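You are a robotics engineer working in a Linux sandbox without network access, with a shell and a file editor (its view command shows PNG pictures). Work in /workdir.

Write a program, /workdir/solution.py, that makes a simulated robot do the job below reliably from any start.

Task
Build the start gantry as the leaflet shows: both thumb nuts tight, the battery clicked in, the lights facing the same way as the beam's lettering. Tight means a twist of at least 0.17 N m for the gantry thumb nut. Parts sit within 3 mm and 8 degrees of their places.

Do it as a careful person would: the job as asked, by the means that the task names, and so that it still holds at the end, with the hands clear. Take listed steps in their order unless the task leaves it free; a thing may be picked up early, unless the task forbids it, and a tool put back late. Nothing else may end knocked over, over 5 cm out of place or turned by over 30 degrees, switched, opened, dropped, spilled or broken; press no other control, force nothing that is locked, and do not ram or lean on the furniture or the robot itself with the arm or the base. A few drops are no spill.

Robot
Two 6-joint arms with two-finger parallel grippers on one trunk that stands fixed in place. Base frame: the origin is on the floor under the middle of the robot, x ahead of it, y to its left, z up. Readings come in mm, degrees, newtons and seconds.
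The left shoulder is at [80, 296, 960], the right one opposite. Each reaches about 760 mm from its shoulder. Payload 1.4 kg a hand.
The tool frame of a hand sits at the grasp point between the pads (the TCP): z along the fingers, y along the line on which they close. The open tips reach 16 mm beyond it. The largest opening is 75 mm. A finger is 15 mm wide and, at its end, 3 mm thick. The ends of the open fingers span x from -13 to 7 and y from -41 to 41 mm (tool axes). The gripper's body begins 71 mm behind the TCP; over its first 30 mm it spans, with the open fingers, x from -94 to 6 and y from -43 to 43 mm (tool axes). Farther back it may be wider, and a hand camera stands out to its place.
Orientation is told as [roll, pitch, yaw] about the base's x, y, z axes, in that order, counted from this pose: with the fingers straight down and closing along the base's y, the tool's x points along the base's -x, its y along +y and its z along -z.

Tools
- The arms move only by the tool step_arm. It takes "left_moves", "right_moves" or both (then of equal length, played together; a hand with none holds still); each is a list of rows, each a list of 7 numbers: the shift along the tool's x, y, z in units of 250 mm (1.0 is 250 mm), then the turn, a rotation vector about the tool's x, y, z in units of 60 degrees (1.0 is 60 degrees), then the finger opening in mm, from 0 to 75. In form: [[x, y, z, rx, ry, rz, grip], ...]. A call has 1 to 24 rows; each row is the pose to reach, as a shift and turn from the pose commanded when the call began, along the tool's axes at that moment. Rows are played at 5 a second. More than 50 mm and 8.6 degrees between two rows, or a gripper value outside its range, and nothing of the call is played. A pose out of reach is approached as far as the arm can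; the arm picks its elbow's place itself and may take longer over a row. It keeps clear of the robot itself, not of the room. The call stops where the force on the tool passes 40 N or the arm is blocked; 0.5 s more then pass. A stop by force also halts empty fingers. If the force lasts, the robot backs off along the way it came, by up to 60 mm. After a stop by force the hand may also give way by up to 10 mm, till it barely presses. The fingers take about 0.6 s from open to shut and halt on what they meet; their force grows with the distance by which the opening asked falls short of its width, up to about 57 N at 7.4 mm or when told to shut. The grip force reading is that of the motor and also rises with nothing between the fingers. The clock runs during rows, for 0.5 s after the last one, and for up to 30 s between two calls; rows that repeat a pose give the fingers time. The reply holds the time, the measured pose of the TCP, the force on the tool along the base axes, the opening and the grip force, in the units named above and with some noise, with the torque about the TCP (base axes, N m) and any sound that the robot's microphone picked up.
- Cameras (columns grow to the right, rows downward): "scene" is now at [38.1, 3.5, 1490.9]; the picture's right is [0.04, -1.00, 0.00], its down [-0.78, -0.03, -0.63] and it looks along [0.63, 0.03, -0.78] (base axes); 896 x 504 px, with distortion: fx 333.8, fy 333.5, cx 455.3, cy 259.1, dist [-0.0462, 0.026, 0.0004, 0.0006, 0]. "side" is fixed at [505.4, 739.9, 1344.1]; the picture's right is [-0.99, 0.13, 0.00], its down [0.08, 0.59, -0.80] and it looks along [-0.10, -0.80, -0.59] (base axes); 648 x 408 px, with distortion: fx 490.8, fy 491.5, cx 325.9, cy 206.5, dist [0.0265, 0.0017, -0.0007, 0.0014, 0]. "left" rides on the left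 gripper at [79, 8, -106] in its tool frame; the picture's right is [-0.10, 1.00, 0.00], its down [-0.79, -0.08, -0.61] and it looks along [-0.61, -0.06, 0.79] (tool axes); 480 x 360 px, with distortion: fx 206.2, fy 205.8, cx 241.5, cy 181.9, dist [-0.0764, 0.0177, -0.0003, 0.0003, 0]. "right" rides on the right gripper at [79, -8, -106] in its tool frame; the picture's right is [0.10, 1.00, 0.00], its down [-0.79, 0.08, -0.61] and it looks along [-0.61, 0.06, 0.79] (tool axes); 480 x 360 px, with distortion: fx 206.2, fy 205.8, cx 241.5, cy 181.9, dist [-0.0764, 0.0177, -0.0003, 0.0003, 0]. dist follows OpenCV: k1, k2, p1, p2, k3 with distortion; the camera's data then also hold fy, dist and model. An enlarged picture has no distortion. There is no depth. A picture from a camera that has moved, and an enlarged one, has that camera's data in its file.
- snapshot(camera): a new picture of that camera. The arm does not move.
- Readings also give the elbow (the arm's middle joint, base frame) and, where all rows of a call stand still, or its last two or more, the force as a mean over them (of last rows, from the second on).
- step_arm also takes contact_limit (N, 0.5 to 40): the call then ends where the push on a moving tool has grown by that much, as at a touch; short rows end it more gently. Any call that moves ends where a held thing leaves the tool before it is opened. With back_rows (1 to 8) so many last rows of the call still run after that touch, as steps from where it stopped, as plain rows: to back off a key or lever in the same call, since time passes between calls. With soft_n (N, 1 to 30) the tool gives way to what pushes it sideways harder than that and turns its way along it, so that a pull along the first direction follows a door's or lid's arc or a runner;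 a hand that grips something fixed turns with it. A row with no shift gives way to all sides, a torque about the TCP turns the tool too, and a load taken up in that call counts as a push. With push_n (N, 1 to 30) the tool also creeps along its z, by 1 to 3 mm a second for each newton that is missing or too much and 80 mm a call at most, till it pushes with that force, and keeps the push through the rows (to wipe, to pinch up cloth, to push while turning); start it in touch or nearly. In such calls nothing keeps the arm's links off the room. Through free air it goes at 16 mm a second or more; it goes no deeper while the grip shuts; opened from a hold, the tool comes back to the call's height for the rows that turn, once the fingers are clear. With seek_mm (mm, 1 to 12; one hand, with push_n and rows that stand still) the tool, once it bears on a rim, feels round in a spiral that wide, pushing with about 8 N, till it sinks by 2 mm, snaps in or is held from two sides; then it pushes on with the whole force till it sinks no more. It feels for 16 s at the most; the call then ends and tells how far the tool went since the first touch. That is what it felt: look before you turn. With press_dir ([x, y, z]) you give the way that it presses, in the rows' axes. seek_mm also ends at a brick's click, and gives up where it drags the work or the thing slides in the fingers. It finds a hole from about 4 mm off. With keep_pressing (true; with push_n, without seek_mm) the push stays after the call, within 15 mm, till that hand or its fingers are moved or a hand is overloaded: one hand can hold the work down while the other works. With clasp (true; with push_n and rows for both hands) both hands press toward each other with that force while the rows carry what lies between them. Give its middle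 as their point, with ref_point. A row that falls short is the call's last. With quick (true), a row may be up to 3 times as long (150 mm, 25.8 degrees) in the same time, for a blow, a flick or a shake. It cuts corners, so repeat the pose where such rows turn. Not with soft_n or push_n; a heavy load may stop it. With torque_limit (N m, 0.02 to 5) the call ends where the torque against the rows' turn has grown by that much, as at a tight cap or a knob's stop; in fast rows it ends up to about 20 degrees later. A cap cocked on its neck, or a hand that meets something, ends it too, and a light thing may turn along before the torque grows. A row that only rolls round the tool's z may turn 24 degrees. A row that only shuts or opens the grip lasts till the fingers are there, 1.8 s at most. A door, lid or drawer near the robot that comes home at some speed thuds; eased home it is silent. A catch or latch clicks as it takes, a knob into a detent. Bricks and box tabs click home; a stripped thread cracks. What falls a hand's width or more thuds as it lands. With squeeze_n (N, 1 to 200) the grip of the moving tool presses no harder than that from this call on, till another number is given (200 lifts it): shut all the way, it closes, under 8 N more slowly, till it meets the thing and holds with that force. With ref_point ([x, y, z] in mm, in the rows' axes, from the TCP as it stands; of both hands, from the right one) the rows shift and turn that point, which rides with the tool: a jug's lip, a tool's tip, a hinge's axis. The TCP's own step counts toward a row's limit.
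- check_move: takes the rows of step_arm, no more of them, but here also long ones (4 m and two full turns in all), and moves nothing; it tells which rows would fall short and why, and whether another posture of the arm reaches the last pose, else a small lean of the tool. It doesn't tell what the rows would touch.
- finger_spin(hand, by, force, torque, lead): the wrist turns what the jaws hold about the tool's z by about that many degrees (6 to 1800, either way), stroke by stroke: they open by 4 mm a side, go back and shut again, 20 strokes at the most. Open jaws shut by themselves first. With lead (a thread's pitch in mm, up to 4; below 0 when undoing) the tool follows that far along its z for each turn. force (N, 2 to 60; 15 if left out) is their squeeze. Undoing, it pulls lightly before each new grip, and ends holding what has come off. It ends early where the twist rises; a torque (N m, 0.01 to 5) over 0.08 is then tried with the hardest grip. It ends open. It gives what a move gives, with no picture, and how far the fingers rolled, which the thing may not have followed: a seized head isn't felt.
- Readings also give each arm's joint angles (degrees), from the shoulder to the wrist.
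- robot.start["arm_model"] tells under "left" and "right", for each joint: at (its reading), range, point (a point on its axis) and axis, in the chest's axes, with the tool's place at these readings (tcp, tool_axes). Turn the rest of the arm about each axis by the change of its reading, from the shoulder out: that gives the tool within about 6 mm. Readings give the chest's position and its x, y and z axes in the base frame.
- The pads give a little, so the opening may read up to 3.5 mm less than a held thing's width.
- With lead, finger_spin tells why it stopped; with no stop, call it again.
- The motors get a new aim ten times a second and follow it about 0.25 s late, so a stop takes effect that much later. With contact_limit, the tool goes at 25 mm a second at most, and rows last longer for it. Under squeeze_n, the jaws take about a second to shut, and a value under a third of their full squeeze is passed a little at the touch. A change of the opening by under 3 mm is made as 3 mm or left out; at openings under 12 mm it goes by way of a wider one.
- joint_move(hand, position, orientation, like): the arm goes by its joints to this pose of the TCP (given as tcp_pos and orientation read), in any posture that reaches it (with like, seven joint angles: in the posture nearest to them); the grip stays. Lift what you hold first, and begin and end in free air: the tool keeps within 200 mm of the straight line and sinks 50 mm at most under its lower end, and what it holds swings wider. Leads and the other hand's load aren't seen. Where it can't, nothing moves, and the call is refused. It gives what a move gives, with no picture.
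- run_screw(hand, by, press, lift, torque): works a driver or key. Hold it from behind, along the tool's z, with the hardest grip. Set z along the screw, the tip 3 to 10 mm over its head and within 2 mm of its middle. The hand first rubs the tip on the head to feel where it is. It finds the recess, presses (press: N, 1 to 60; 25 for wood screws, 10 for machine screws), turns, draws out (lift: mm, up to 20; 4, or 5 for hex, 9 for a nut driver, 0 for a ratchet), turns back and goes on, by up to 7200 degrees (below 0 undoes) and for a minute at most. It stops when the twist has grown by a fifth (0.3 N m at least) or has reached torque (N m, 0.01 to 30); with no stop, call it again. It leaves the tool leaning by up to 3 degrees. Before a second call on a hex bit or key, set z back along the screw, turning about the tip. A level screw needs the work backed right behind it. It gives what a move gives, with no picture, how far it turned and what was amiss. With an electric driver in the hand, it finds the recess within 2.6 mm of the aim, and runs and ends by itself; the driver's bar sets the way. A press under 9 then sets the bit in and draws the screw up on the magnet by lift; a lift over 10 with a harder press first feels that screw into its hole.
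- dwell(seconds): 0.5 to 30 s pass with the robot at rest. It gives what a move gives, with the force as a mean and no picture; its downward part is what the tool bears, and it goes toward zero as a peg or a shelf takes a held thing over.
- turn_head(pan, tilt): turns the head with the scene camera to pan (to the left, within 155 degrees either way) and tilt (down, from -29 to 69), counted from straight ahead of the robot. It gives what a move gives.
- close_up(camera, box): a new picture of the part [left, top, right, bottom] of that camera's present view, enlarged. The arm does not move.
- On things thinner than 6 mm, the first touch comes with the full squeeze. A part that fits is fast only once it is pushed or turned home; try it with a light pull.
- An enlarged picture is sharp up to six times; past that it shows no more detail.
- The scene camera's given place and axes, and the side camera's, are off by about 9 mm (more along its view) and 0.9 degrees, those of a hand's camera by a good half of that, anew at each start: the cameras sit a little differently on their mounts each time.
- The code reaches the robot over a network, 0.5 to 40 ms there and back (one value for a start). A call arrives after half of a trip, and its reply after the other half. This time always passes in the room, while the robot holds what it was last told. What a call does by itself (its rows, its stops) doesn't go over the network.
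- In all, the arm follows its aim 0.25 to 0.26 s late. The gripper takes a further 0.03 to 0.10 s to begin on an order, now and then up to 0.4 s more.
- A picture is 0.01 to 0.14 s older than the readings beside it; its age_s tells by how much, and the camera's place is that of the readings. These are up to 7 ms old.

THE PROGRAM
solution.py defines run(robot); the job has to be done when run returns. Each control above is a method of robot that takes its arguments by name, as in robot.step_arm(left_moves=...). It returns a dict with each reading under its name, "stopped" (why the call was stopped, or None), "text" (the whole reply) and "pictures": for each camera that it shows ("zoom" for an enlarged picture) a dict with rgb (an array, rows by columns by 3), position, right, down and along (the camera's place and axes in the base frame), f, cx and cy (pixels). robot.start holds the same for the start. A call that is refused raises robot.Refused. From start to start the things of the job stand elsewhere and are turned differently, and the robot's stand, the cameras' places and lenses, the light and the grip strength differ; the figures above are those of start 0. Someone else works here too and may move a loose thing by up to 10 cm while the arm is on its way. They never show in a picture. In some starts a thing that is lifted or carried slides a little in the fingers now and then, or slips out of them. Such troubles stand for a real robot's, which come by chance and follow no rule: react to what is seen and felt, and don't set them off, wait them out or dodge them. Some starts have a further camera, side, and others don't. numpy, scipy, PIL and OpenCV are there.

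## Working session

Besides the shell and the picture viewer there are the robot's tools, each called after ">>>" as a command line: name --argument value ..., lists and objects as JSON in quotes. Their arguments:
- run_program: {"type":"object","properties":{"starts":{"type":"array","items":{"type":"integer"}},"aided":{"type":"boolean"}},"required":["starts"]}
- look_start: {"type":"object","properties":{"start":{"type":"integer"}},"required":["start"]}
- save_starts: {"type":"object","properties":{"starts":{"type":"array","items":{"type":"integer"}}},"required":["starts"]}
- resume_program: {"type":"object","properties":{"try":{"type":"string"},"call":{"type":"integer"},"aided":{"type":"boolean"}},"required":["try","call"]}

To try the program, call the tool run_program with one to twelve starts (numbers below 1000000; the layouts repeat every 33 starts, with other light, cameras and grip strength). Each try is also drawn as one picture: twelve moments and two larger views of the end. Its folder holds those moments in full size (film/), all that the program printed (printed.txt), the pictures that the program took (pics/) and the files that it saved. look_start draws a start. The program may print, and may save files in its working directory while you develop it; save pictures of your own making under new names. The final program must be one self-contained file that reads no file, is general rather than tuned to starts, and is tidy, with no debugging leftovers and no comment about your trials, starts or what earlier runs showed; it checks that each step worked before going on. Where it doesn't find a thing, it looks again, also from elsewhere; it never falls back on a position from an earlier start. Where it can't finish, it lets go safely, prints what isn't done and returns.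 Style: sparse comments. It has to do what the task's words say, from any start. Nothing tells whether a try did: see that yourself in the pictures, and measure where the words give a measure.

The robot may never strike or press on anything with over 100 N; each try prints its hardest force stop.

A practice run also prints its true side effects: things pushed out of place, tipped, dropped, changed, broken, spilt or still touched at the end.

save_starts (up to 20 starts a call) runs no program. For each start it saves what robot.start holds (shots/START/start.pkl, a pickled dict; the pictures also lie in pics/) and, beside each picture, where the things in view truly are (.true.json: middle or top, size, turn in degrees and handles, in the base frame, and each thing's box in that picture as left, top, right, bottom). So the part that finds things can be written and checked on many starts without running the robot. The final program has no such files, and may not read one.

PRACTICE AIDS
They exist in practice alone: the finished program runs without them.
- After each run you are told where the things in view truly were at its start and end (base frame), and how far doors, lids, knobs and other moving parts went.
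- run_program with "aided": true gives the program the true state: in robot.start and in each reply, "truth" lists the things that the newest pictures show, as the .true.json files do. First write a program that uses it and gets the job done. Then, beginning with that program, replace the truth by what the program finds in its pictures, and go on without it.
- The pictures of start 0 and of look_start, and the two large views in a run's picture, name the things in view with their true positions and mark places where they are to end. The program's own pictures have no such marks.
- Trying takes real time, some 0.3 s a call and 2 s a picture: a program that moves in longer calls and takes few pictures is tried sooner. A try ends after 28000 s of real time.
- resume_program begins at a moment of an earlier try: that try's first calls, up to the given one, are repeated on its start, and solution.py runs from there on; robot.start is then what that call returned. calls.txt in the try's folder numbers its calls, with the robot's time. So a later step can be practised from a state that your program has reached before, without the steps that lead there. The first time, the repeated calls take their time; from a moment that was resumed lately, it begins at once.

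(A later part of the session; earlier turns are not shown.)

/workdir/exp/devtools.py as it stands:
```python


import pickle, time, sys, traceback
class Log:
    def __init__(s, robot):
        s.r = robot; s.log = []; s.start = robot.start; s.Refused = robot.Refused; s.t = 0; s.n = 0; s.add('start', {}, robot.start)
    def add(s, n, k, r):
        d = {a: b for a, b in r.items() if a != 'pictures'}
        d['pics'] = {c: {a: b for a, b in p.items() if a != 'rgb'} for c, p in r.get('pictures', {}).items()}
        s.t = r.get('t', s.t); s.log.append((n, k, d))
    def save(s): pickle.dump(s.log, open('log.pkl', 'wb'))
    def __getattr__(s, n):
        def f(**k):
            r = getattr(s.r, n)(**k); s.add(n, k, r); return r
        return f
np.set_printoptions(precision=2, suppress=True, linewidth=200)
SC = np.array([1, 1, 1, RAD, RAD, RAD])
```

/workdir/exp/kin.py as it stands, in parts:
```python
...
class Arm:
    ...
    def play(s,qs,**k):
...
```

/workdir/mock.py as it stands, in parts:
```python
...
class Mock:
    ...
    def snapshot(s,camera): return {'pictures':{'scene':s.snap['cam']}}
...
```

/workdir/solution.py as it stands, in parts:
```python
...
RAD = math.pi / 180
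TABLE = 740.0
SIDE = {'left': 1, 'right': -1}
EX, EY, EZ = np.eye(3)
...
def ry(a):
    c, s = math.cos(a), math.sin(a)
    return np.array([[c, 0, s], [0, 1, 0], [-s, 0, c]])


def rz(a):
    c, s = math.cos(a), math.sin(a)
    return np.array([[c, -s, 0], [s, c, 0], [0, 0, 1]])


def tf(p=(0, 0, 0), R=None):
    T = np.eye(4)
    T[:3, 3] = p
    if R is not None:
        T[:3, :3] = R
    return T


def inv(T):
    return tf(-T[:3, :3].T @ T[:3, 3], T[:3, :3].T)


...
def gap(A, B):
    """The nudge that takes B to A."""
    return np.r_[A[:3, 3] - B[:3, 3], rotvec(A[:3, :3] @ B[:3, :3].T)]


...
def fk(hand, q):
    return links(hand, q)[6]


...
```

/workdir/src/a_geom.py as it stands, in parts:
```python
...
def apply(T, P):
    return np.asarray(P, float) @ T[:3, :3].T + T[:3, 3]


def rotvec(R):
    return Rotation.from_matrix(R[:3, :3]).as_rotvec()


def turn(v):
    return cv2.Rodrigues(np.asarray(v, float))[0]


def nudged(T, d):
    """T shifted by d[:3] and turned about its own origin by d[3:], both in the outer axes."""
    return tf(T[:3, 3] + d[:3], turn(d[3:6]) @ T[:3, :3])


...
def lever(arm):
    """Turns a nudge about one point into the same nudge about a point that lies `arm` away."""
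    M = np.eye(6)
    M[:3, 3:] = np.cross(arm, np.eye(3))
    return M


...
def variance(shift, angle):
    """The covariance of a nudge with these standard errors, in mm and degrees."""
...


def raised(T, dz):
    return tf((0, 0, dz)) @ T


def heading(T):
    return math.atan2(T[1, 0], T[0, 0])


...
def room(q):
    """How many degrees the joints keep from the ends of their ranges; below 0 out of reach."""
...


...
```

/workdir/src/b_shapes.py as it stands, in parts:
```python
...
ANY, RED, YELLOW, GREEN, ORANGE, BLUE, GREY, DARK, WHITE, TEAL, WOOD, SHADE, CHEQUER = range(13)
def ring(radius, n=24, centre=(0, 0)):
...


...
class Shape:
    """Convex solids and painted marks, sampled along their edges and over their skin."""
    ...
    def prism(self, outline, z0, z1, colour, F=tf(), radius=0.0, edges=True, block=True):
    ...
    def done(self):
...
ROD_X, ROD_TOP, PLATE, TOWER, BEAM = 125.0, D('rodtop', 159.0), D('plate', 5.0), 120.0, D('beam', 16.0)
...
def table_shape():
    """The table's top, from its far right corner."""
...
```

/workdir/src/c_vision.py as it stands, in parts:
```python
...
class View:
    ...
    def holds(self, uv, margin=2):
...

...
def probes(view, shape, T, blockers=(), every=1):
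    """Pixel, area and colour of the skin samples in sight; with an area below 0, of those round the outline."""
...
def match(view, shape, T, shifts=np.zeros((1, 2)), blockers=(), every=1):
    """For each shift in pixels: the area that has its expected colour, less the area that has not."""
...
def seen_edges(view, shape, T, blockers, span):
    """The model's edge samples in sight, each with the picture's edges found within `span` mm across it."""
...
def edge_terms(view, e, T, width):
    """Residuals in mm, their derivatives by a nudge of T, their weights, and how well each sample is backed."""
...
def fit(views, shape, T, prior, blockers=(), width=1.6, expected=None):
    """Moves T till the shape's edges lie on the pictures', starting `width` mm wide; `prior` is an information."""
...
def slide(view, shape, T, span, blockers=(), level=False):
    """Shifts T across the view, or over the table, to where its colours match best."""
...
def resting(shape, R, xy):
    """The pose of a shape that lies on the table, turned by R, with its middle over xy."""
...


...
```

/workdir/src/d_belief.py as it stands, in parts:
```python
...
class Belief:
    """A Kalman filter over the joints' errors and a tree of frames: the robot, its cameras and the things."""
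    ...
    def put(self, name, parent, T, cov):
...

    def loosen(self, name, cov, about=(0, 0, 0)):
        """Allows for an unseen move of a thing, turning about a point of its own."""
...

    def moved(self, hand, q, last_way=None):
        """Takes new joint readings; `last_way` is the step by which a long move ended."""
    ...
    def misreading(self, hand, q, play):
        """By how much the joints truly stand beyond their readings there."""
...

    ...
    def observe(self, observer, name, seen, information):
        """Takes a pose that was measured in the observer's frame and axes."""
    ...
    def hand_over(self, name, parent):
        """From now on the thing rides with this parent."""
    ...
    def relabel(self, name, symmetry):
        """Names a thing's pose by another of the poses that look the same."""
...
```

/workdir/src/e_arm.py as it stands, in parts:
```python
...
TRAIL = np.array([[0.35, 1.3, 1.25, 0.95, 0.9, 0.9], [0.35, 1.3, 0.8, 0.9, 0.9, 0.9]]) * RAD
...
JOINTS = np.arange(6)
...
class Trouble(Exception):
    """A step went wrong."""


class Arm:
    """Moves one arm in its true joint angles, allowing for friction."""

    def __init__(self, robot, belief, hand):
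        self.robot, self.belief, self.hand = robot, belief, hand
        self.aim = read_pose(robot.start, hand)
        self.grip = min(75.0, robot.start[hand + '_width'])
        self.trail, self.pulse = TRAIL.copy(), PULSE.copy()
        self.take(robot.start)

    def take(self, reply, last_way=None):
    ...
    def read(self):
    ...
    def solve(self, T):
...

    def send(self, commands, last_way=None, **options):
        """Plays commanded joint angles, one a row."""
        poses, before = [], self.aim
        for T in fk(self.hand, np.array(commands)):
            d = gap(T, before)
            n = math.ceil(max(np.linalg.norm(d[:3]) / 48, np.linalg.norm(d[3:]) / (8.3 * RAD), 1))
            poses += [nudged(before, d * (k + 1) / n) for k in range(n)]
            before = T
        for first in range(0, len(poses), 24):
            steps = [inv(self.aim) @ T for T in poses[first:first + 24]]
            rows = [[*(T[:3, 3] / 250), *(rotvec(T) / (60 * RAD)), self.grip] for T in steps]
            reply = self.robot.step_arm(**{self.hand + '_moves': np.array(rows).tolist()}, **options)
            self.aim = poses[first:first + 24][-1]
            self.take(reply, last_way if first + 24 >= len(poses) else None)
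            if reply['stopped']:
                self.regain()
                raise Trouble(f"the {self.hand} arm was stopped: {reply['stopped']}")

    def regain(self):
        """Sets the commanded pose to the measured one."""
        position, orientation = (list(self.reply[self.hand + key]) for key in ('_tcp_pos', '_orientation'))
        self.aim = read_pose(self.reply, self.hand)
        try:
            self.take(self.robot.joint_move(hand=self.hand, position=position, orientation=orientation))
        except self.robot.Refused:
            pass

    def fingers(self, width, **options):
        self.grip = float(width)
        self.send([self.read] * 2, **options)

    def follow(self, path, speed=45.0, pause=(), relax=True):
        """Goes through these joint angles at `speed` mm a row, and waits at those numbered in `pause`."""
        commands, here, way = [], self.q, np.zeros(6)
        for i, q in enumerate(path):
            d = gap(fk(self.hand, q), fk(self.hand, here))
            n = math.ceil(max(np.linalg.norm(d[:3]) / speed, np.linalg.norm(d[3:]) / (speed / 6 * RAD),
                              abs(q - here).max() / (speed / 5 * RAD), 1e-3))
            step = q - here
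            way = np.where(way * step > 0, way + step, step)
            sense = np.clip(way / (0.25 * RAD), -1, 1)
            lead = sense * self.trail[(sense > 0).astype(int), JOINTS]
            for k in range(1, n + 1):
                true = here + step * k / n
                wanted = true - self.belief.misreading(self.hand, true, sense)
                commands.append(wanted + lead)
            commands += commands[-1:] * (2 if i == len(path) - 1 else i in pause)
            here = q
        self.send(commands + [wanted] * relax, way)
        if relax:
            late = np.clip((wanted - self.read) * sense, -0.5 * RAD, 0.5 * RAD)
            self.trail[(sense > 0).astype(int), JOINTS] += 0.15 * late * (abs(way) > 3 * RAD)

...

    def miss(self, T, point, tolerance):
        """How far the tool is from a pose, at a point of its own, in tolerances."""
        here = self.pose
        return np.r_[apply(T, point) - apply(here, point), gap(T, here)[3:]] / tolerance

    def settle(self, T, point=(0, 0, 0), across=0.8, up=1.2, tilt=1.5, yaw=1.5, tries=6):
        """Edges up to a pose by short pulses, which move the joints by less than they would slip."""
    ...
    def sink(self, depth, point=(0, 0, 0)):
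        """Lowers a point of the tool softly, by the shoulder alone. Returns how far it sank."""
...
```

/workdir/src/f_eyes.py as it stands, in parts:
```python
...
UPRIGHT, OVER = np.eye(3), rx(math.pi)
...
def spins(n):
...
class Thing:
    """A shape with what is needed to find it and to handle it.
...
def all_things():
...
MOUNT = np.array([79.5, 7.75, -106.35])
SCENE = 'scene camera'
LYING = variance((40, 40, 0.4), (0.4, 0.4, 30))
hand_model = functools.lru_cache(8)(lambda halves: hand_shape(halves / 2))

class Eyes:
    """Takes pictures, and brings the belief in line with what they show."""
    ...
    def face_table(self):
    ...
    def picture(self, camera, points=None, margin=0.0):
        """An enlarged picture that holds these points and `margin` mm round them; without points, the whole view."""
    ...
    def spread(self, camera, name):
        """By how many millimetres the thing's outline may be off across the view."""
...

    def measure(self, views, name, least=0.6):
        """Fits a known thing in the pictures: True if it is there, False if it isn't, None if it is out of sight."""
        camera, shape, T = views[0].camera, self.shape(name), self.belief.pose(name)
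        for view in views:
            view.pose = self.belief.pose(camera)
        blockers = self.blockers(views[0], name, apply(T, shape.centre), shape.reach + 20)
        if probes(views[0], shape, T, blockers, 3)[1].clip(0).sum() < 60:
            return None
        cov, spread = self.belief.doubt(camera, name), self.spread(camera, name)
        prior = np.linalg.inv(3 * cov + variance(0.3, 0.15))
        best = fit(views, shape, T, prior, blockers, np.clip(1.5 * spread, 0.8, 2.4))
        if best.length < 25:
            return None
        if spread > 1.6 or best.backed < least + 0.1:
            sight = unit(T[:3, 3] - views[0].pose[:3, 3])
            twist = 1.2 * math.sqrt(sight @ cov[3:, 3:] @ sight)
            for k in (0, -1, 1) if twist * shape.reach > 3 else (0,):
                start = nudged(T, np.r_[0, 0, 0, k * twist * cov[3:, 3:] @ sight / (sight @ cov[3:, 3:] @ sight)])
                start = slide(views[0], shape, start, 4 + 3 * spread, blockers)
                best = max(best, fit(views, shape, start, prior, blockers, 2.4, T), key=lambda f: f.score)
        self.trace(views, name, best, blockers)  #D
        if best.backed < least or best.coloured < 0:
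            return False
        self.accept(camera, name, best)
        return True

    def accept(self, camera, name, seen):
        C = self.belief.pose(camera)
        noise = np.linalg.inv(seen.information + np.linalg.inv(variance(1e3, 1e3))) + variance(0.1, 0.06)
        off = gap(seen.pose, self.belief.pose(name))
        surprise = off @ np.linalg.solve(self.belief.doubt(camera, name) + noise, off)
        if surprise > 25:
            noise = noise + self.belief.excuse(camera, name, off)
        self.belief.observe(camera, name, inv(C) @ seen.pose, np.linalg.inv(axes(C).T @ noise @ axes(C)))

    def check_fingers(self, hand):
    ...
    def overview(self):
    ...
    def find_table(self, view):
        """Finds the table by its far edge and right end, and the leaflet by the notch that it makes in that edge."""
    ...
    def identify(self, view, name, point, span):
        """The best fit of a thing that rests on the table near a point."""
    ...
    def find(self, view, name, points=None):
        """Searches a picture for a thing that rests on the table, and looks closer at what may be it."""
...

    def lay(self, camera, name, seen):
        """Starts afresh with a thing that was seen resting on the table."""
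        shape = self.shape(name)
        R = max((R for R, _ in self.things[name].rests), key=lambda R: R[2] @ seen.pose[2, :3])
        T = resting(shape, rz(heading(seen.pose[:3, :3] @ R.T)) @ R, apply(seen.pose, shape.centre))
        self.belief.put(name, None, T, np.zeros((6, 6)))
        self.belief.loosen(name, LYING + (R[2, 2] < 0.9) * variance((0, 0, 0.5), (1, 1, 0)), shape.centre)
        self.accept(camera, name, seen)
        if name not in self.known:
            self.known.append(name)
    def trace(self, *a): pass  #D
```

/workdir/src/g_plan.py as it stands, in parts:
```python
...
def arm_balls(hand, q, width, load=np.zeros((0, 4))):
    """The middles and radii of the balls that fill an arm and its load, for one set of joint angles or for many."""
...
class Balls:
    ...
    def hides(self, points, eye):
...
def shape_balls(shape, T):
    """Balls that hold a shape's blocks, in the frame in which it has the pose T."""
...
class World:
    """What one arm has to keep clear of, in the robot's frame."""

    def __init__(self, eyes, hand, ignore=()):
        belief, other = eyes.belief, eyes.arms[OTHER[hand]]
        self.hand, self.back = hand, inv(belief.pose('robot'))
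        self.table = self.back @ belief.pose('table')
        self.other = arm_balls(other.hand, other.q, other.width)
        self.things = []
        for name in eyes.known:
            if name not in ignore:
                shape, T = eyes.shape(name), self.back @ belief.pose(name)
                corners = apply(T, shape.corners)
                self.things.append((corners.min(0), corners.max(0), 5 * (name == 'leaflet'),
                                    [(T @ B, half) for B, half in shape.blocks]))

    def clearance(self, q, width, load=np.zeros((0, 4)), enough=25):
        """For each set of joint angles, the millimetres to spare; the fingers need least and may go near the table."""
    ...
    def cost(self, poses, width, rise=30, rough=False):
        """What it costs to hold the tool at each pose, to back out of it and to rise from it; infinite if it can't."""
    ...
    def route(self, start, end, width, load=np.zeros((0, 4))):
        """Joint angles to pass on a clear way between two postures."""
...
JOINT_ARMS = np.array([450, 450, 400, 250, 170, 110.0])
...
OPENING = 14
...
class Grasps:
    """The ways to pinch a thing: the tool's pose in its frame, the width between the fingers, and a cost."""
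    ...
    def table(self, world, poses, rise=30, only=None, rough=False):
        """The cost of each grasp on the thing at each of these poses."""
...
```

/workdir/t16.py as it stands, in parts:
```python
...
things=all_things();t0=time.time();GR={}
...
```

```bash
cd /workdir
python3 - <<'E'
s=open('/workdir/src/e_arm.py').read()
a=s.index("    def send(self");b=s.index("    def regain")
s=s[:a]+'''    def send(self, commands, last_way=None, **options):
        play({self: (commands, last_way)}, **options)

'''+s[b:]
s=s.replace('''class Arm:
''','''def play(orders, **options):
    """Plays commanded joint angles, one a row, on one arm or on both; each comes with the way in which it ends."""
    poses = {arm: [arm.aim] for arm in orders}
    for row in zip(*(fk(arm.hand, np.array(commands)) for arm, (commands, _) in orders.items())):
        gaps = [gap(T, poses[arm][-1]) for arm, T in zip(orders, row)]
        n = max(math.ceil(max(np.linalg.norm(d[:3]) / 48, np.linalg.norm(d[3:]) / (8.3 * RAD), 1)) for d in gaps)
        for arm, d in zip(orders, gaps):
            poses[arm] += [nudged(poses[arm][-1], d * (k + 1) / n) for k in range(n)]
    count = len(poses[arm])
    for first in range(1, count, 24):
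        for arm in orders:
            steps = inv(arm.aim) @ np.array(poses[arm][first:first + 24])
            options[arm.hand + '_moves'] = np.array([[*(T[:3, 3] / 250), *(rotvec(T) / (60 * RAD)), arm.grip]
                                                     for T in steps]).tolist()
        reply = arm.robot.step_arm(**options)
        for arm, (_, way) in orders.items():
            arm.aim = poses[arm][first:first + 24][-1]
            arm.take(reply, way if first + 24 >= count and not reply['stopped'] else None)
        if reply['stopped']:
            for arm in orders:
                arm.regain()
            raise Stopped(reply['stopped'])


class Arm:
''').replace('''    """A step went wrong."""
''','''    """A step went wrong."""


class Stopped(Trouble):
    """The robot ended a move early."""
''')
a=s.index("    def follow(self");b=s.index("    def miss(self")
s=s[:a]+'''    def commands(self, path):
        """Commands that lead the joints through these angles, and then let the push go; also the last way taken."""
        commands, here, way = [], self.q, np.zeros(6)
        for q in path:
            way = np.where(way * (q - here) > 0, way + q - here, q - here)
            sense = np.clip(way / (0.25 * RAD), -1, 1)
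            wanted = q - self.belief.misreading(self.hand, q, sense)
            commands.append(wanted + sense * self.trail[(sense > 0).astype(int), JOINTS])
            here = q
        return commands + commands[-1:] * 2 + [wanted], way

    def follow(self, corners, speed=45.0, **options):
        """Goes through these joint angles at about `speed` mm a row."""
        path = [self.q]
        for q in corners:
            d = gap(fk(self.hand, q), fk(self.hand, path[-1]))
            n = max(np.linalg.norm(d[:3]), 6 * np.linalg.norm(d[3:]) / RAD, 5 * abs(q - path[-1]).max() / RAD, 1) / speed
            path += list(np.linspace(path[-1], q, math.ceil(n) + 1)[1:])
        commands, way = self.commands(path[1:])
        self.send(commands, way, **options)
        late = np.clip((commands[-1] - self.read) * np.sign(way), -0.5 * RAD, 0.5 * RAD)
        self.trail[(way > 0).astype(int), JOINTS] += 0.15 * late * (abs(way) > 3 * RAD)
        self.trail = np.clip(self.trail, 0.4 * TRAIL, 1.8 * TRAIL)

    def path(self, poses):
        path = self.solve(np.array(poses))
        if room(path).min() < -3:
            raise Trouble(f"a pose is out of the {self.hand} arm's reach")
        return path

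    def line(self, *poses, speed=15.0, **options):
        """Takes the tool straight from pose to pose."""
        steps = [self.pose]
        for T in poses:
            start, d = steps[-1], gap(T, steps[-1])
            n = math.ceil(max(np.linalg.norm(d[:3]), 3 * np.linalg.norm(d[3:]) / RAD, 1) / speed)
            steps += [nudged(start, d * (k + 1) / n) for k in range(n)]
        self.follow(self.path(steps[1:]), **options)

'''+s[b:]
s=s.replace('''        self.grip = float(width)
        self.send([self.read] * 2, **options)
''','''        rows = 2 + round(abs(width - self.width) / 30)
        self.grip = float(width)
        self.send([self.read] * rows, **options)
''')
open('/workdir/src/e_arm.py','w').write(s)
s=open('/workdir/src/g_plan.py').read()
s=s.replace("def __init__(self, eyes, hand, ignore=()):","def __init__(self, eyes, hand, poses):")
s=s.replace("""        for name in eyes.known:
            if name not in ignore:
                shape, T = eyes.shape(name), self.back @ belief.pose(name)
                corners = apply(T, shape.corners)
                self.things.append((corners.min(0), corners.max(0), 5 * (name == 'leaflet'),
                                    [(T @ B, half) for B, half in shape.blocks]))
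""","""        for name, T in poses.items():
            shape, T = eyes.shape(name), self.back @ T
            corners = apply(T, shape.corners)
            self.things.append((corners.min(0), corners.max(0), 5 * (name == 'leaflet'),
                                [(T @ B, half) for B, half in shape.blocks]))
""")
s=s.replace("""        belief, other = eyes.belief, eyes.arms[OTHER[hand]]
""","""        belief, other = eyes.belief, eyes.arms[OTHER[hand]]
""").replace("def __init__(self, eyes, hand, poses):","def __init__(self, eyes, hand, poses, other_q=None):").replace("arm_balls(other.hand, other.q, other.width)","arm_balls(other.hand, other.q if other_q is None else other_q, other.width)")
open('/workdir/src/g_plan.py','w').write(s)
E
cat > src/h_job.py <<'E'


# ---------------------------------------------------------------- handling

PARKED = {hand: np.array([22 * side, -25, 30, 70, 0, 0]) * RAD for hand, side in SIDE.items()}
GAZE = np.array([-math.sin(25 * RAD), 0, math.cos(25 * RAD)])
SCENERY = ('leaflet', 'rack')


def backed_off(T, distance):
    return T @ tf((0, 0, -distance))


def nearest_twin(thing, T, wanted):
    """The symmetry by which a pose comes nearest to another."""
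    return max(thing.twins, key=lambda S: np.trace(wanted[:3, :3].T @ T[:3, :3] @ S[:3, :3]))


class Hands:
    """Finds, picks up, carries and puts down the things."""

    def __init__(self, robot):
        self.robot, self.belief, self.things = robot, Belief(), all_things()
        self.arms = {hand: Arm(robot, self.belief, hand) for hand in SIDE}
        self.eyes = Eyes(robot, self.belief, self.arms, self.things)
        self.grasps = {name: Grasps(thing) for name, thing in self.things.items() if thing.pinches}

    def pose(self, name):
        return self.belief.pose(name)

    def held(self, hand):
        return next((name for name in self.eyes.known if self.belief.parent[name] == hand), None)

    def layout(self, *without):
        return {name: self.pose(name) for name in self.eyes.known
                if name not in without and self.belief.parent[name] not in SIDE}

    def worlds(self, layout):
        return {hand: World(self.eyes, hand, layout, PARKED[OTHER[hand]]) for hand in SIDE}

    def travel(self, hand, q, width=None):
        arm, name = self.arms[hand], self.held(hand)
        load = shape_balls(self.things[name].shape, self.belief.local[name]) if name else np.zeros((0, 4))
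        path = World(self.eyes, hand, self.layout()).route(arm.q, q, max(arm.width, width or 0), load)
        if width:
            arm.grip = float(width)
        arm.follow(path, 36 if name else 45)

    def park(self, hand):
        if abs(self.arms[hand].q - PARKED[hand]).max() > 8 * RAD:
            self.travel(hand, PARKED[hand])

    def look(self, hand, *names, least=0.6):
        """Measures the first thing in a picture of its own, and the others if they show in it."""
        camera = hand + ' camera'
        view = self.eyes.picture(camera, self.eyes.corners(names[0]), 6 + 3 * self.eyes.spread(camera, names[0]))
        return [self.eyes.measure([view], name, least) for name in names][0]

    def viewpoints(self, hand, point, distance, margin):
        """Postures from which the hand's camera sees a point, the easiest first."""
        arm, world = self.arms[hand], World(self.eyes, hand, self.layout())
        poses = np.array([tf(point, rz(way * RAD) @ ry(lean * RAD) @ rz(roll * RAD) @ OVER)
                          for way in range(0, 360, 30) for lean in (10, 30, 50) for roll in range(0, 360, 30)])
        poses = poses @ tf(-MOUNT - distance * GAZE)
        q = arm.solve(poses)
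        cameras = (poses @ tf(MOUNT))[:, :3, 3]
        good = (room(q) > 6) & (cameras[:, 2] - point[2] > 0.6 * distance)
        good[good] = world.clearance(q[good], arm.width, enough=margin + 1) > margin if good.any() else []
        for name, T in self.layout().items():
            good[good] = ~self.things[name].shape.hides(apply(inv(T), cameras[good]), apply(inv(T), point + (0, 0, 25)))
        return sorted(q[good], key=lambda q: abs(q - arm.q) @ JOINT_ARMS + 2000 / room(q))

    def survey(self):
        """Looks over the table with the head's camera, for things not yet found and things that have moved."""
        view = self.eyes.overview()
        self.review(view)
        for name in self.things:
            if name not in self.eyes.known:
                self.eyes.find(view, name)

    def review(self, view):
        for name in list(self.eyes.known):
            if self.belief.parent[name] is None and name not in SCENERY and self.eyes.gone(view, name):
                self.note(f'{name} seems gone in {view.camera}')  #D
                self.eyes.known.remove(name)
                self.eyes.find(view, name)

    def calibrate(self, hand):
        """Learns where the hand's camera sits and how the joints misread, from the fingers and from the base."""
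        arm, taken = self.arms[hand], []
        self.park(OTHER[hand])
        for along in (40, 0, 80, 40, 0):
            point = self.pose('base')[:3, 3] + (0, along * SIDE[hand], 10)
            options = self.viewpoints(hand, point, 290, 20 if taken else 45)[:25]
            if options:
                self.travel(hand, max(options, key=lambda q: min([abs(q - t)[2:].sum() for t in taken], default=0)), 60)
                self.eyes.check_fingers(hand)
                if self.look(hand, 'base', least=0.68):
                    taken.append(arm.q)
            if len(taken) == 3:
                return
        if not taken:
            raise Trouble(f'the {hand} camera did not make out the base')

    def recognise(self, hand, name):
        """Makes sure of how a thing lies, from close by. Returns whether it lies about as believed."""
        thing, camera, before = self.things[name], hand + ' camera', self.pose(name)
        span = 6 + 2.5 * self.eyes.spread(camera, name)
        view = self.eyes.picture(camera, self.eyes.corners(name), span + 10)
        seen = self.eyes.identify(view, name, apply(before, thing.spine.mean(0)), span)
        if seen.backed < 0.62 or seen.coloured < 0.1:
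            return bool(self.eyes.measure([view], name))
        seen = seen._replace(pose=seen.pose @ nearest_twin(thing, seen.pose, before))
        if np.linalg.norm(gap(seen.pose, before)[3:]) > 25 * RAD:
            self.eyes.lay(camera, name, seen)
            return False
        return bool(self.eyes.measure([view], name, start=seen.pose))

    def approach(self, hand, name, G, width):
        """Brings the open fingers round a thing, looking at it on the way."""
        arm = self.arms[hand]
        world, tool = World(self.eyes, hand, self.layout()), self.pose(name) @ G
        hovers = arm.solve(np.array([raised(backed_off(tool, back), up) for back, up in ((85, 10), (40, 45), (60, 0), (40, 0))]))
        self.travel(hand, next((q for q in hovers if room(q) > 2 and world.clearance(q[None], width)[0] > 8), hovers[-1]), width)
        if name != 'base' and not self.recognise(hand, name):
            raise Trouble(f'the {name} does not lie as expected')
        self.review(self.eyes.picture(hand + ' camera'))
        for back in (24, 0):
            if name not in self.eyes.known or np.isinf(World(self.eyes, hand, self.layout(name)).cost((self.pose(name) @ G)[None], width)[0]):
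                raise Trouble(f'the {name} is not free to be taken so')
            tool = self.pose(name) @ G
            arm.line(*([backed_off(tool, 40), backed_off(tool, back)] if back else [raised(tool, 1.5)]))
            if self.look(hand, name) is False:
                raise Trouble(f'the {name} is no longer there')
            if back:
                arm.settle(backed_off(self.pose(name) @ G, back), across=2.5, up=3, tilt=3, yaw=3, tries=2)
        arm.settle(self.pose(name) @ G, across=1.2, up=1.0, tilt=2.5, yaw=3, tries=4)

    def pick(self, name, hand, grasp, twin):
        arm, grasps, belief = self.arms[hand], self.grasps[name], self.belief
        G, width = grasps.poses[grasp], grasps.widths[grasp]
        belief.relabel(name, twin)
        self.park(OTHER[hand])
        self.approach(hand, name, G, width + OPENING)
        self.note(f'grasp off {gap(arm.pose, self.pose(name) @ G) / SC}')  #D
        arm.fingers(0, squeeze_n=SQUEEZE)
        arm.fingers(0)
        self.note(f'width {arm.width} of {width} force {arm.reply[hand + "_finger_force"]}')  #D
        if not width - 5 < arm.width < width + 2.5:
            arm.fingers(width + OPENING)
            self.withdraw(hand)
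            belief.loosen(name, variance((6, 6, 0), (0, 0, 15)))
            raise Trouble(f'the fingers did not shut on the {name}')
        belief.hand_over(name, hand)
        belief.loosen(name, variance((0.7, 3, 0.7), (3, 1.5, 4)), G[:3, 3])
        square = np.cross(belief.local[name][:3, :3] @ G[:3, 1], EY)
        centre = apply(belief.local[name], G[:3, 3])
        squared = tf(centre * (1, 0, 1), turn(square)) @ tf(-centre) @ belief.local[name]
        M = lever(centre - squared[:3, 3])
        belief.observe(hand, name, squared, M.T @ np.linalg.inv(variance((1e3, 0.3, 1e3), (0.6, 1e3, 0.6))) @ M)
        arm.line(raised(arm.pose, 28), speed=10)
        self.check_hold(hand, name)

    def check_hold(self, hand, name):
        """Measures the thing in the fingers, where it may have slid."""
        arm = self.arms[hand]
        self.belief.loosen(name, variance((0.5, 0.05, 0.5), (0.1, 1, 0.1)), inv(self.belief.local[name])[:3, 3])
        if arm.width > 8 and self.look(hand, name) is not False:
            return
        self.belief.loosen(name, variance((5, 0.3, 5), (1, 12, 1)), inv(self.belief.local[name])[:3, 3])
        if arm.width < 8 or not self.look(hand, name, least=0.55):
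            raise Trouble(f'the {name} has slipped')

    def withdraw(self, hand):
        """Backs the open hand out along its fingers, or upward where that is freer."""
        arm, world = self.arms[hand], World(self.eyes, hand, self.layout())
        options = []
        for back, up in ((40, 0), (30, 20), (25, 0), (0, 35), (0, 20)):
            q = arm.solve(np.array([raised(backed_off(arm.pose, back * k), up * k) for k in (0.3, 0.6, 1)]))
            if room(q).min() > 0:
                options.append((min(world.clearance(q, arm.width).min(), 3) - 0.1 * len(options), back, up))
        if options:
            _, back, up = max(options)
            arm.line(raised(backed_off(arm.pose, back), up), speed=12)

    def release(self, hand, name, parent):
        arm = self.arms[hand]
        arm.fingers(arm.width + 5)
        self.belief.hand_over(name, parent)
        arm.fingers(arm.width + OPENING - 3)
        self.withdraw(hand)

    def put_down(self, name, hand, T):
        arm, thing = self.arms[hand], self.things[name]

        def tool(height):
            return raised(T, height) @ inv(self.belief.local[name])

        self.travel(hand, arm.path([tool(28)])[0])
        self.check_hold(hand, name)
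        self.look(hand, 'base')
        arm.line(tool(6), speed=8)
        arm.settle(tool(5), across=5, up=2.5, tilt=1.5, yaw=6, tries=3)
        point = apply(self.belief.local[name], thing.shape.centre)
        for _ in range(5):
            height = self.eyes.corners(name)[:, 2].min() - TABLE
            step = np.clip(height + 1.5, 3, 8)
            if arm.sink(step, point) < 0.55 * step:
                break
        self.note(f'put down at height {self.eyes.corners(name)[:, 2].min() - TABLE:.1f}')  #D
        self.release(hand, name, None)
        self.eyes.lay_as_is(name)
        if not self.recognise(hand, name):
            raise Trouble(f'the {name} does not lie as it was put down')

    def note(self, text):  #D
        print(f'{self.robot.t:5.0f} {text}')  #D


SQUEEZE = 200
E
python3 - <<'E'
s=open('/workdir/src/f_eyes.py').read()
s=s.replace("def measure(self, views, name, least=0.6):","def measure(self, views, name, least=0.6, start=None):")
s=s.replace("best = fit(views, shape, T, prior, blockers, np.clip(1.5 * spread, 0.8, 2.4))","best = fit(views, shape, T if start is None else start, prior, blockers, np.clip(1.5 * spread, 0.8, 2.4), T)")
s=s.replace("    def accept(self,",'''    def gone(self, view, name):
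        """Whether a picture shows the thing's place, without the thing."""
        shape, T = self.shape(name), self.belief.pose(name)
        view.pose, centre = self.belief.pose(view.camera), apply(T, shape.centre)
        blockers = self.blockers(view, name, centre, shape.reach + 10)
        uv, area, _ = probes(view, shape, T)
        distance = np.linalg.norm(centre - view.pose[:3, 3])
        if not view.holds(uv, 8).all() or distance > 2.2 * view.f or centre[2] > view.pose[2, 3] - 0.4 * distance:
            return False
        T = slide(view, shape, T, 3 + 3 * self.spread(view.camera, name), blockers)
        (score,), seen = match(view, shape, T, blockers=blockers)
        return seen > 0.7 * area.clip(0).sum() and score < -0.15 * seen

    def accept(self,''')
a=s.index("    def lay(self");b=s.index("    def trace")
s=s[:a]+'''    def lay(self, camera, name, seen):
        """Starts afresh with a thing that was seen resting on the table."""
        self.belief.put(name, None, seen.pose, np.zeros((6, 6)))
        self.lay_as_is(name, 40, 30)
        self.accept(camera, name, seen)
        if name not in self.known:
            self.known.append(name)

    def lay_as_is(self, name, shift=3, yaw=5):
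        shape, T = self.shape(name), self.belief.pose(name)
        R = max((R for R, _ in self.things[name].rests), key=lambda R: max(R[2] @ (T @ S)[2, :3] for S in self.things[name].twins))
        T = T @ max(self.things[name].twins[::-1], key=lambda S: round(R[2] @ (T @ S)[2, :3], 3) + 1e-4 * np.trace(S))
        self.belief.put(name, None, resting(shape, rz(heading(T[:3, :3] @ R.T)) @ R, apply(T, shape.centre)), np.zeros((6, 6)))
        lying = R[2, 2] < 0.9
        self.belief.loosen(name, variance((shift, shift, 0.3 + 0.3 * lying), (0.2 + lying, 0.2 + lying, yaw)), shape.centre)

'''+s[b:]
s=s.replace("LYING = variance((40, 40, 0.4), (0.4, 0.4, 30))\n","")
open('/workdir/src/f_eyes.py','w').write(s)
E
cat >> exp/devtools.py <<'E'
def _trace(self, views, name, best, blockers, tried=()):
    view = views[0]; im = np.clip(view.image[..., ::-1], 0, 255).astype(np.uint8).copy()
    shape = table_shape() if name == 'table' else self.shape(name)
    e = seen_edges(view, shape, best.pose, blockers, .5)
    if e is not None:
        for (u, v), k in zip(e['uv'], edge_terms(view, e, best.pose, .2)[3]): cv2.circle(im, (int(u*16), int(v*16)), 10, (0,255,0) if k > .5 else (255,0,255), -1, cv2.LINE_AA, 4)
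    n = len(self.robot.log); off = gap(best.pose, self.belief.pose(name)) / SC if name in self.known + list(SIDE) else np.zeros(6)
    text = f'{n} t{self.robot.t:.0f} {view.camera[:5]} {name} b{best.backed:.2f} c{best.coloured:.2f} L{best.length:.0f}'
    cv2.putText(im, text, (2, 13), 0, .45, (0,0,255), 1); cv2.putText(im, str(off.round(1)), (2, 28), 0, .45, (0,0,255), 1)
    self.k = getattr(self, 'k', 0) + 1
    cv2.imwrite(f'f{self.k:03d}_{name.replace(" ", "")}.jpg', im, [cv2.IMWRITE_JPEG_QUALITY, 85])
    open('log.txt', 'a').write(f'      f{self.k:03d} {text} {off.round(1)}{" id" if tried else ""}\n')
def _note(self, text):
    open('log.txt', 'a').write(f'{self.robot.t:5.0f} [{len(self.robot.log)}] {text}\n')
if 'Eyes' in globals(): Eyes.trace = _trace
if 'Hands' in globals(): Hands.note = _note
E
cat > exp/e8.py <<'E'
def rod_thing():
    s = Shape(1e3, 1e3); s.prism(ring(3, 8), 0, ROD_TOP, ANY)
    return Thing(s.done(), ANY, (0,0,0), 1, [], [(1, (-3, -2, 100), (3, 2, 158), [(0, 0, 146)])], spins(24))
def run(robot):
    r = Log(robot); j = Hands(r); b = j.belief; t0 = time.process_time()
    try:
        for h, a in j.arms.items(): a.follow([PARKED[h]])
        j.eyes.face_table(); j.eyes.find_table(j.eyes.overview()); j.survey(); j.note(str(j.eyes.known))
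        for h in SIDE: j.calibrate(h); j.note(f'cal {b.errors[h][0]/RAD} {b.local[h+" camera"][:3,3]}')
        j.park('right'); j.survey()
        if j.pose('base')[1, 0] < 0: b.relabel('base', spins(2)[1])
        B = j.pose('base'); goal = tf((B[0,3]-65, B[1,3], TABLE), rz(90*RAD)); j.note(f'base {B[:3,3]} {heading(B)/RAD:.1f}')
        rod = rod_thing(); gr = Grasps(rod); W = j.worlds(j.layout('base')); Gs = {}
        for h in SIDE:
            tw = tf((ROD_X*SIDE[h], 0, 0)) @ rod.twins
            c = gr.table(W[h], B @ tw, 50) + gr.table(W[h], goal @ tw, 50) + gr.costs
            k, g = np.unravel_index(c.argmin(), c.shape); Gs[h] = tw[k] @ gr.poses[g]; j.note(f'{h} cost {c.min():.1f}')
            j.approach(h, 'base', Gs[h], 22)
        for h, a in j.arms.items(): a.fingers(0); a.fingers(0); j.note(f'w {a.width} f {a.reply[h+"_contact_force"]}')
        B = j.pose('base'); Gs = {h: inv(B) @ a.pose for h, a in j.arms.items()}
        def carry(poses): play({a: a.commands(a.path([T @ Gs[h] for T in poses])) for h, a in j.arms.items()}); j.note(' '.join(f'{h} {gap(a.pose, poses[-1]@Gs[h])/SC} {a.reply[h+"_contact_force"]}' for h, a in j.arms.items()))
        carry([raised(B, z) for z in (5, 10, 15, 20)])
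        r.snapshot(camera='scene')
        carry([raised(nudged(B, gap(goal, B)*k/6), 20) for k in range(1, 7)])
        carry([raised(goal, z) for z in (14, 8, 4, 1, -1)])
        for h, a in j.arms.items(): a.fingers(22)
        b.put('base', None, goal, variance((4,4,.3),(.2,.2,2)))
        for h in SIDE: j.withdraw(h); j.look(h, 'base')
        j.note(f'base {gap(j.pose("base"), goal)/SC}')
        for h in SIDE: j.park(h)
    except Exception: print(traceback.format_exc())
    r.save(); print('cpu', time.process_time() - t0)
E
python3 build.py exp/e8.py
```

```text
1868 lines
```

>>> run_program --starts '[31,27]'

```text
start 31: the program ran to its end; ended at 95 s after 75 calls; force stops 0; side effects: none; picture: runs/013_start31/film.png
truly, at the start (base frame, mm): gantry base middle [461.0, 50.0, 820.0], turned -76.0 degrees; gantry beam middle [266.0, 170.0, 751.0], turned -99.0 degrees; truss tower middle [596.0, 299.0, 800.0], turned -107.0 degrees; truss tower middle [543.0, 421.0, 800.0], turned -49.0 degrees; red start light middle [463.0, -259.0, 760.0], turned -52.0 degrees; yellow start light middle [311.0, -99.0, 760.0], turned -14.0 degrees; green start light middle [417.0, -382.0, 751.0], turned 155.0 degrees; chequered flag middle [314.0, -259.0, 749.0], turned -141.0 degrees; gantry thumb nut middle [354.0, 183.0, 746.0], turned 93.0 degrees; gantry thumb nut middle [432.0, 319.0, 746.0], turned -43.0 degrees; block battery middle [586.0, 363.0, 749.0], turned 139.0 degrees; start gantry leaflet middle [628.0, 37.0, 883.0], turned -88.0 degrees
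truly, at the end (base frame, mm): gantry base middle [381.0, 54.0, 820.0], turned -89.0 degrees; gantry beam middle [266.0, 170.0, 751.0], turned -99.0 degrees; truss tower middle [596.0, 299.0, 800.0], turned -107.0 degrees; truss tower middle [543.0, 421.0, 800.0], turned -49.0 degrees; red start light middle [463.0, -259.0, 760.0], turned -52.0 degrees; yellow start light middle [311.0, -99.0, 760.0], turned -14.0 degrees; green start light middle [417.0, -382.0, 751.0], turned 155.0 degrees; chequered flag middle [314.0, -259.0, 749.0], turned -141.0 degrees; gantry thumb nut middle [328.0, 185.0, 746.0], turned 94.0 degrees; gantry thumb nut middle [432.0, 319.0, 746.0], turned -43.0 degrees; block battery middle [586.0, 363.0, 749.0], turned 139.0 degrees
cpu 9.421750117

start 27: the program ran to its end; ended at 94 s after 85 calls; force stops 0; side effects: none; picture: runs/013_start27/film.png
truly, at the start (base frame, mm): gantry base middle [484.0, 37.0, 820.0], turned -80.0 degrees; gantry beam middle [359.0, 91.0, 751.0], turned 82.0 degrees; truss tower middle [573.0, 259.0, 800.0], turned -98.0 degrees; truss tower middle [511.0, 310.0, 800.0], turned -52.0 degrees; red start light middle [523.0, -259.0, 760.0], turned -62.0 degrees; yellow start light middle [379.0, -286.0, 760.0], turned -80.0 degrees; green start light middle [406.0, -377.0, 752.0], turned -83.0 degrees; chequered flag middle [434.0, -449.0, 784.0], turned 156.0 degrees; gantry thumb nut middle [345.0, 407.0, 746.0], turned -126.0 degrees; gantry thumb nut middle [444.0, 305.0, 746.0], turned -2.0 degrees; block battery middle [577.0, 158.0, 749.0], turned -79.0 degrees; start gantry leaflet middle [692.0, 24.0, 883.0], turned -91.0 degrees
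truly, at the end (base frame, mm): gantry base middle [398.0, 38.0, 820.0], turned -88.0 degrees; gantry beam middle [344.0, 92.0, 751.0], turned 90.0 degrees; truss tower middle [573.0, 259.0, 800.0], turned -98.0 degrees; truss tower middle [511.0, 310.0, 800.0], turned -52.0 degrees; red start light middle [523.0, -259.0, 760.0], turned -62.0 degrees; yellow start light middle [379.0, -286.0, 760.0], turned -80.0 degrees; green start light middle [406.0, -377.0, 752.0], turned -83.0 degrees; chequered flag middle [434.0, -449.0, 784.0], turned 156.0 degrees; gantry thumb nut middle [345.0, 407.0, 746.0], turned -126.0 degrees; gantry thumb nut middle [444.0, 305.0, 746.0], turned -2.0 degrees; block battery middle [577.0, 158.0, 749.0], turned -79.0 degrees
cpu 15.023667127
```

```bash
cd /workdir && wc -l src/*.py && ls
```

```text
  192 src/a_geom.py
  265 src/b_shapes.py
  239 src/c_vision.py
  136 src/d_belief.py
  178 src/e_arm.py
  308 src/f_eyes.py
  265 src/g_plan.py
  220 src/h_job.py
 1803 total
build.py
dev.py
dump.py
exp
k0.py
ld.py
mock.py
mont.py
pics
runs
setd.py
shots
solution.py
src
start0
t1.py
t10.py
t11.py
t12.py
t13.py
t14.py
t15.py
t16.py
t17.py
t2.py
t3.py
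t4.py
t5.py
t6.py
t7.py
t8.py
t9.py
v
```

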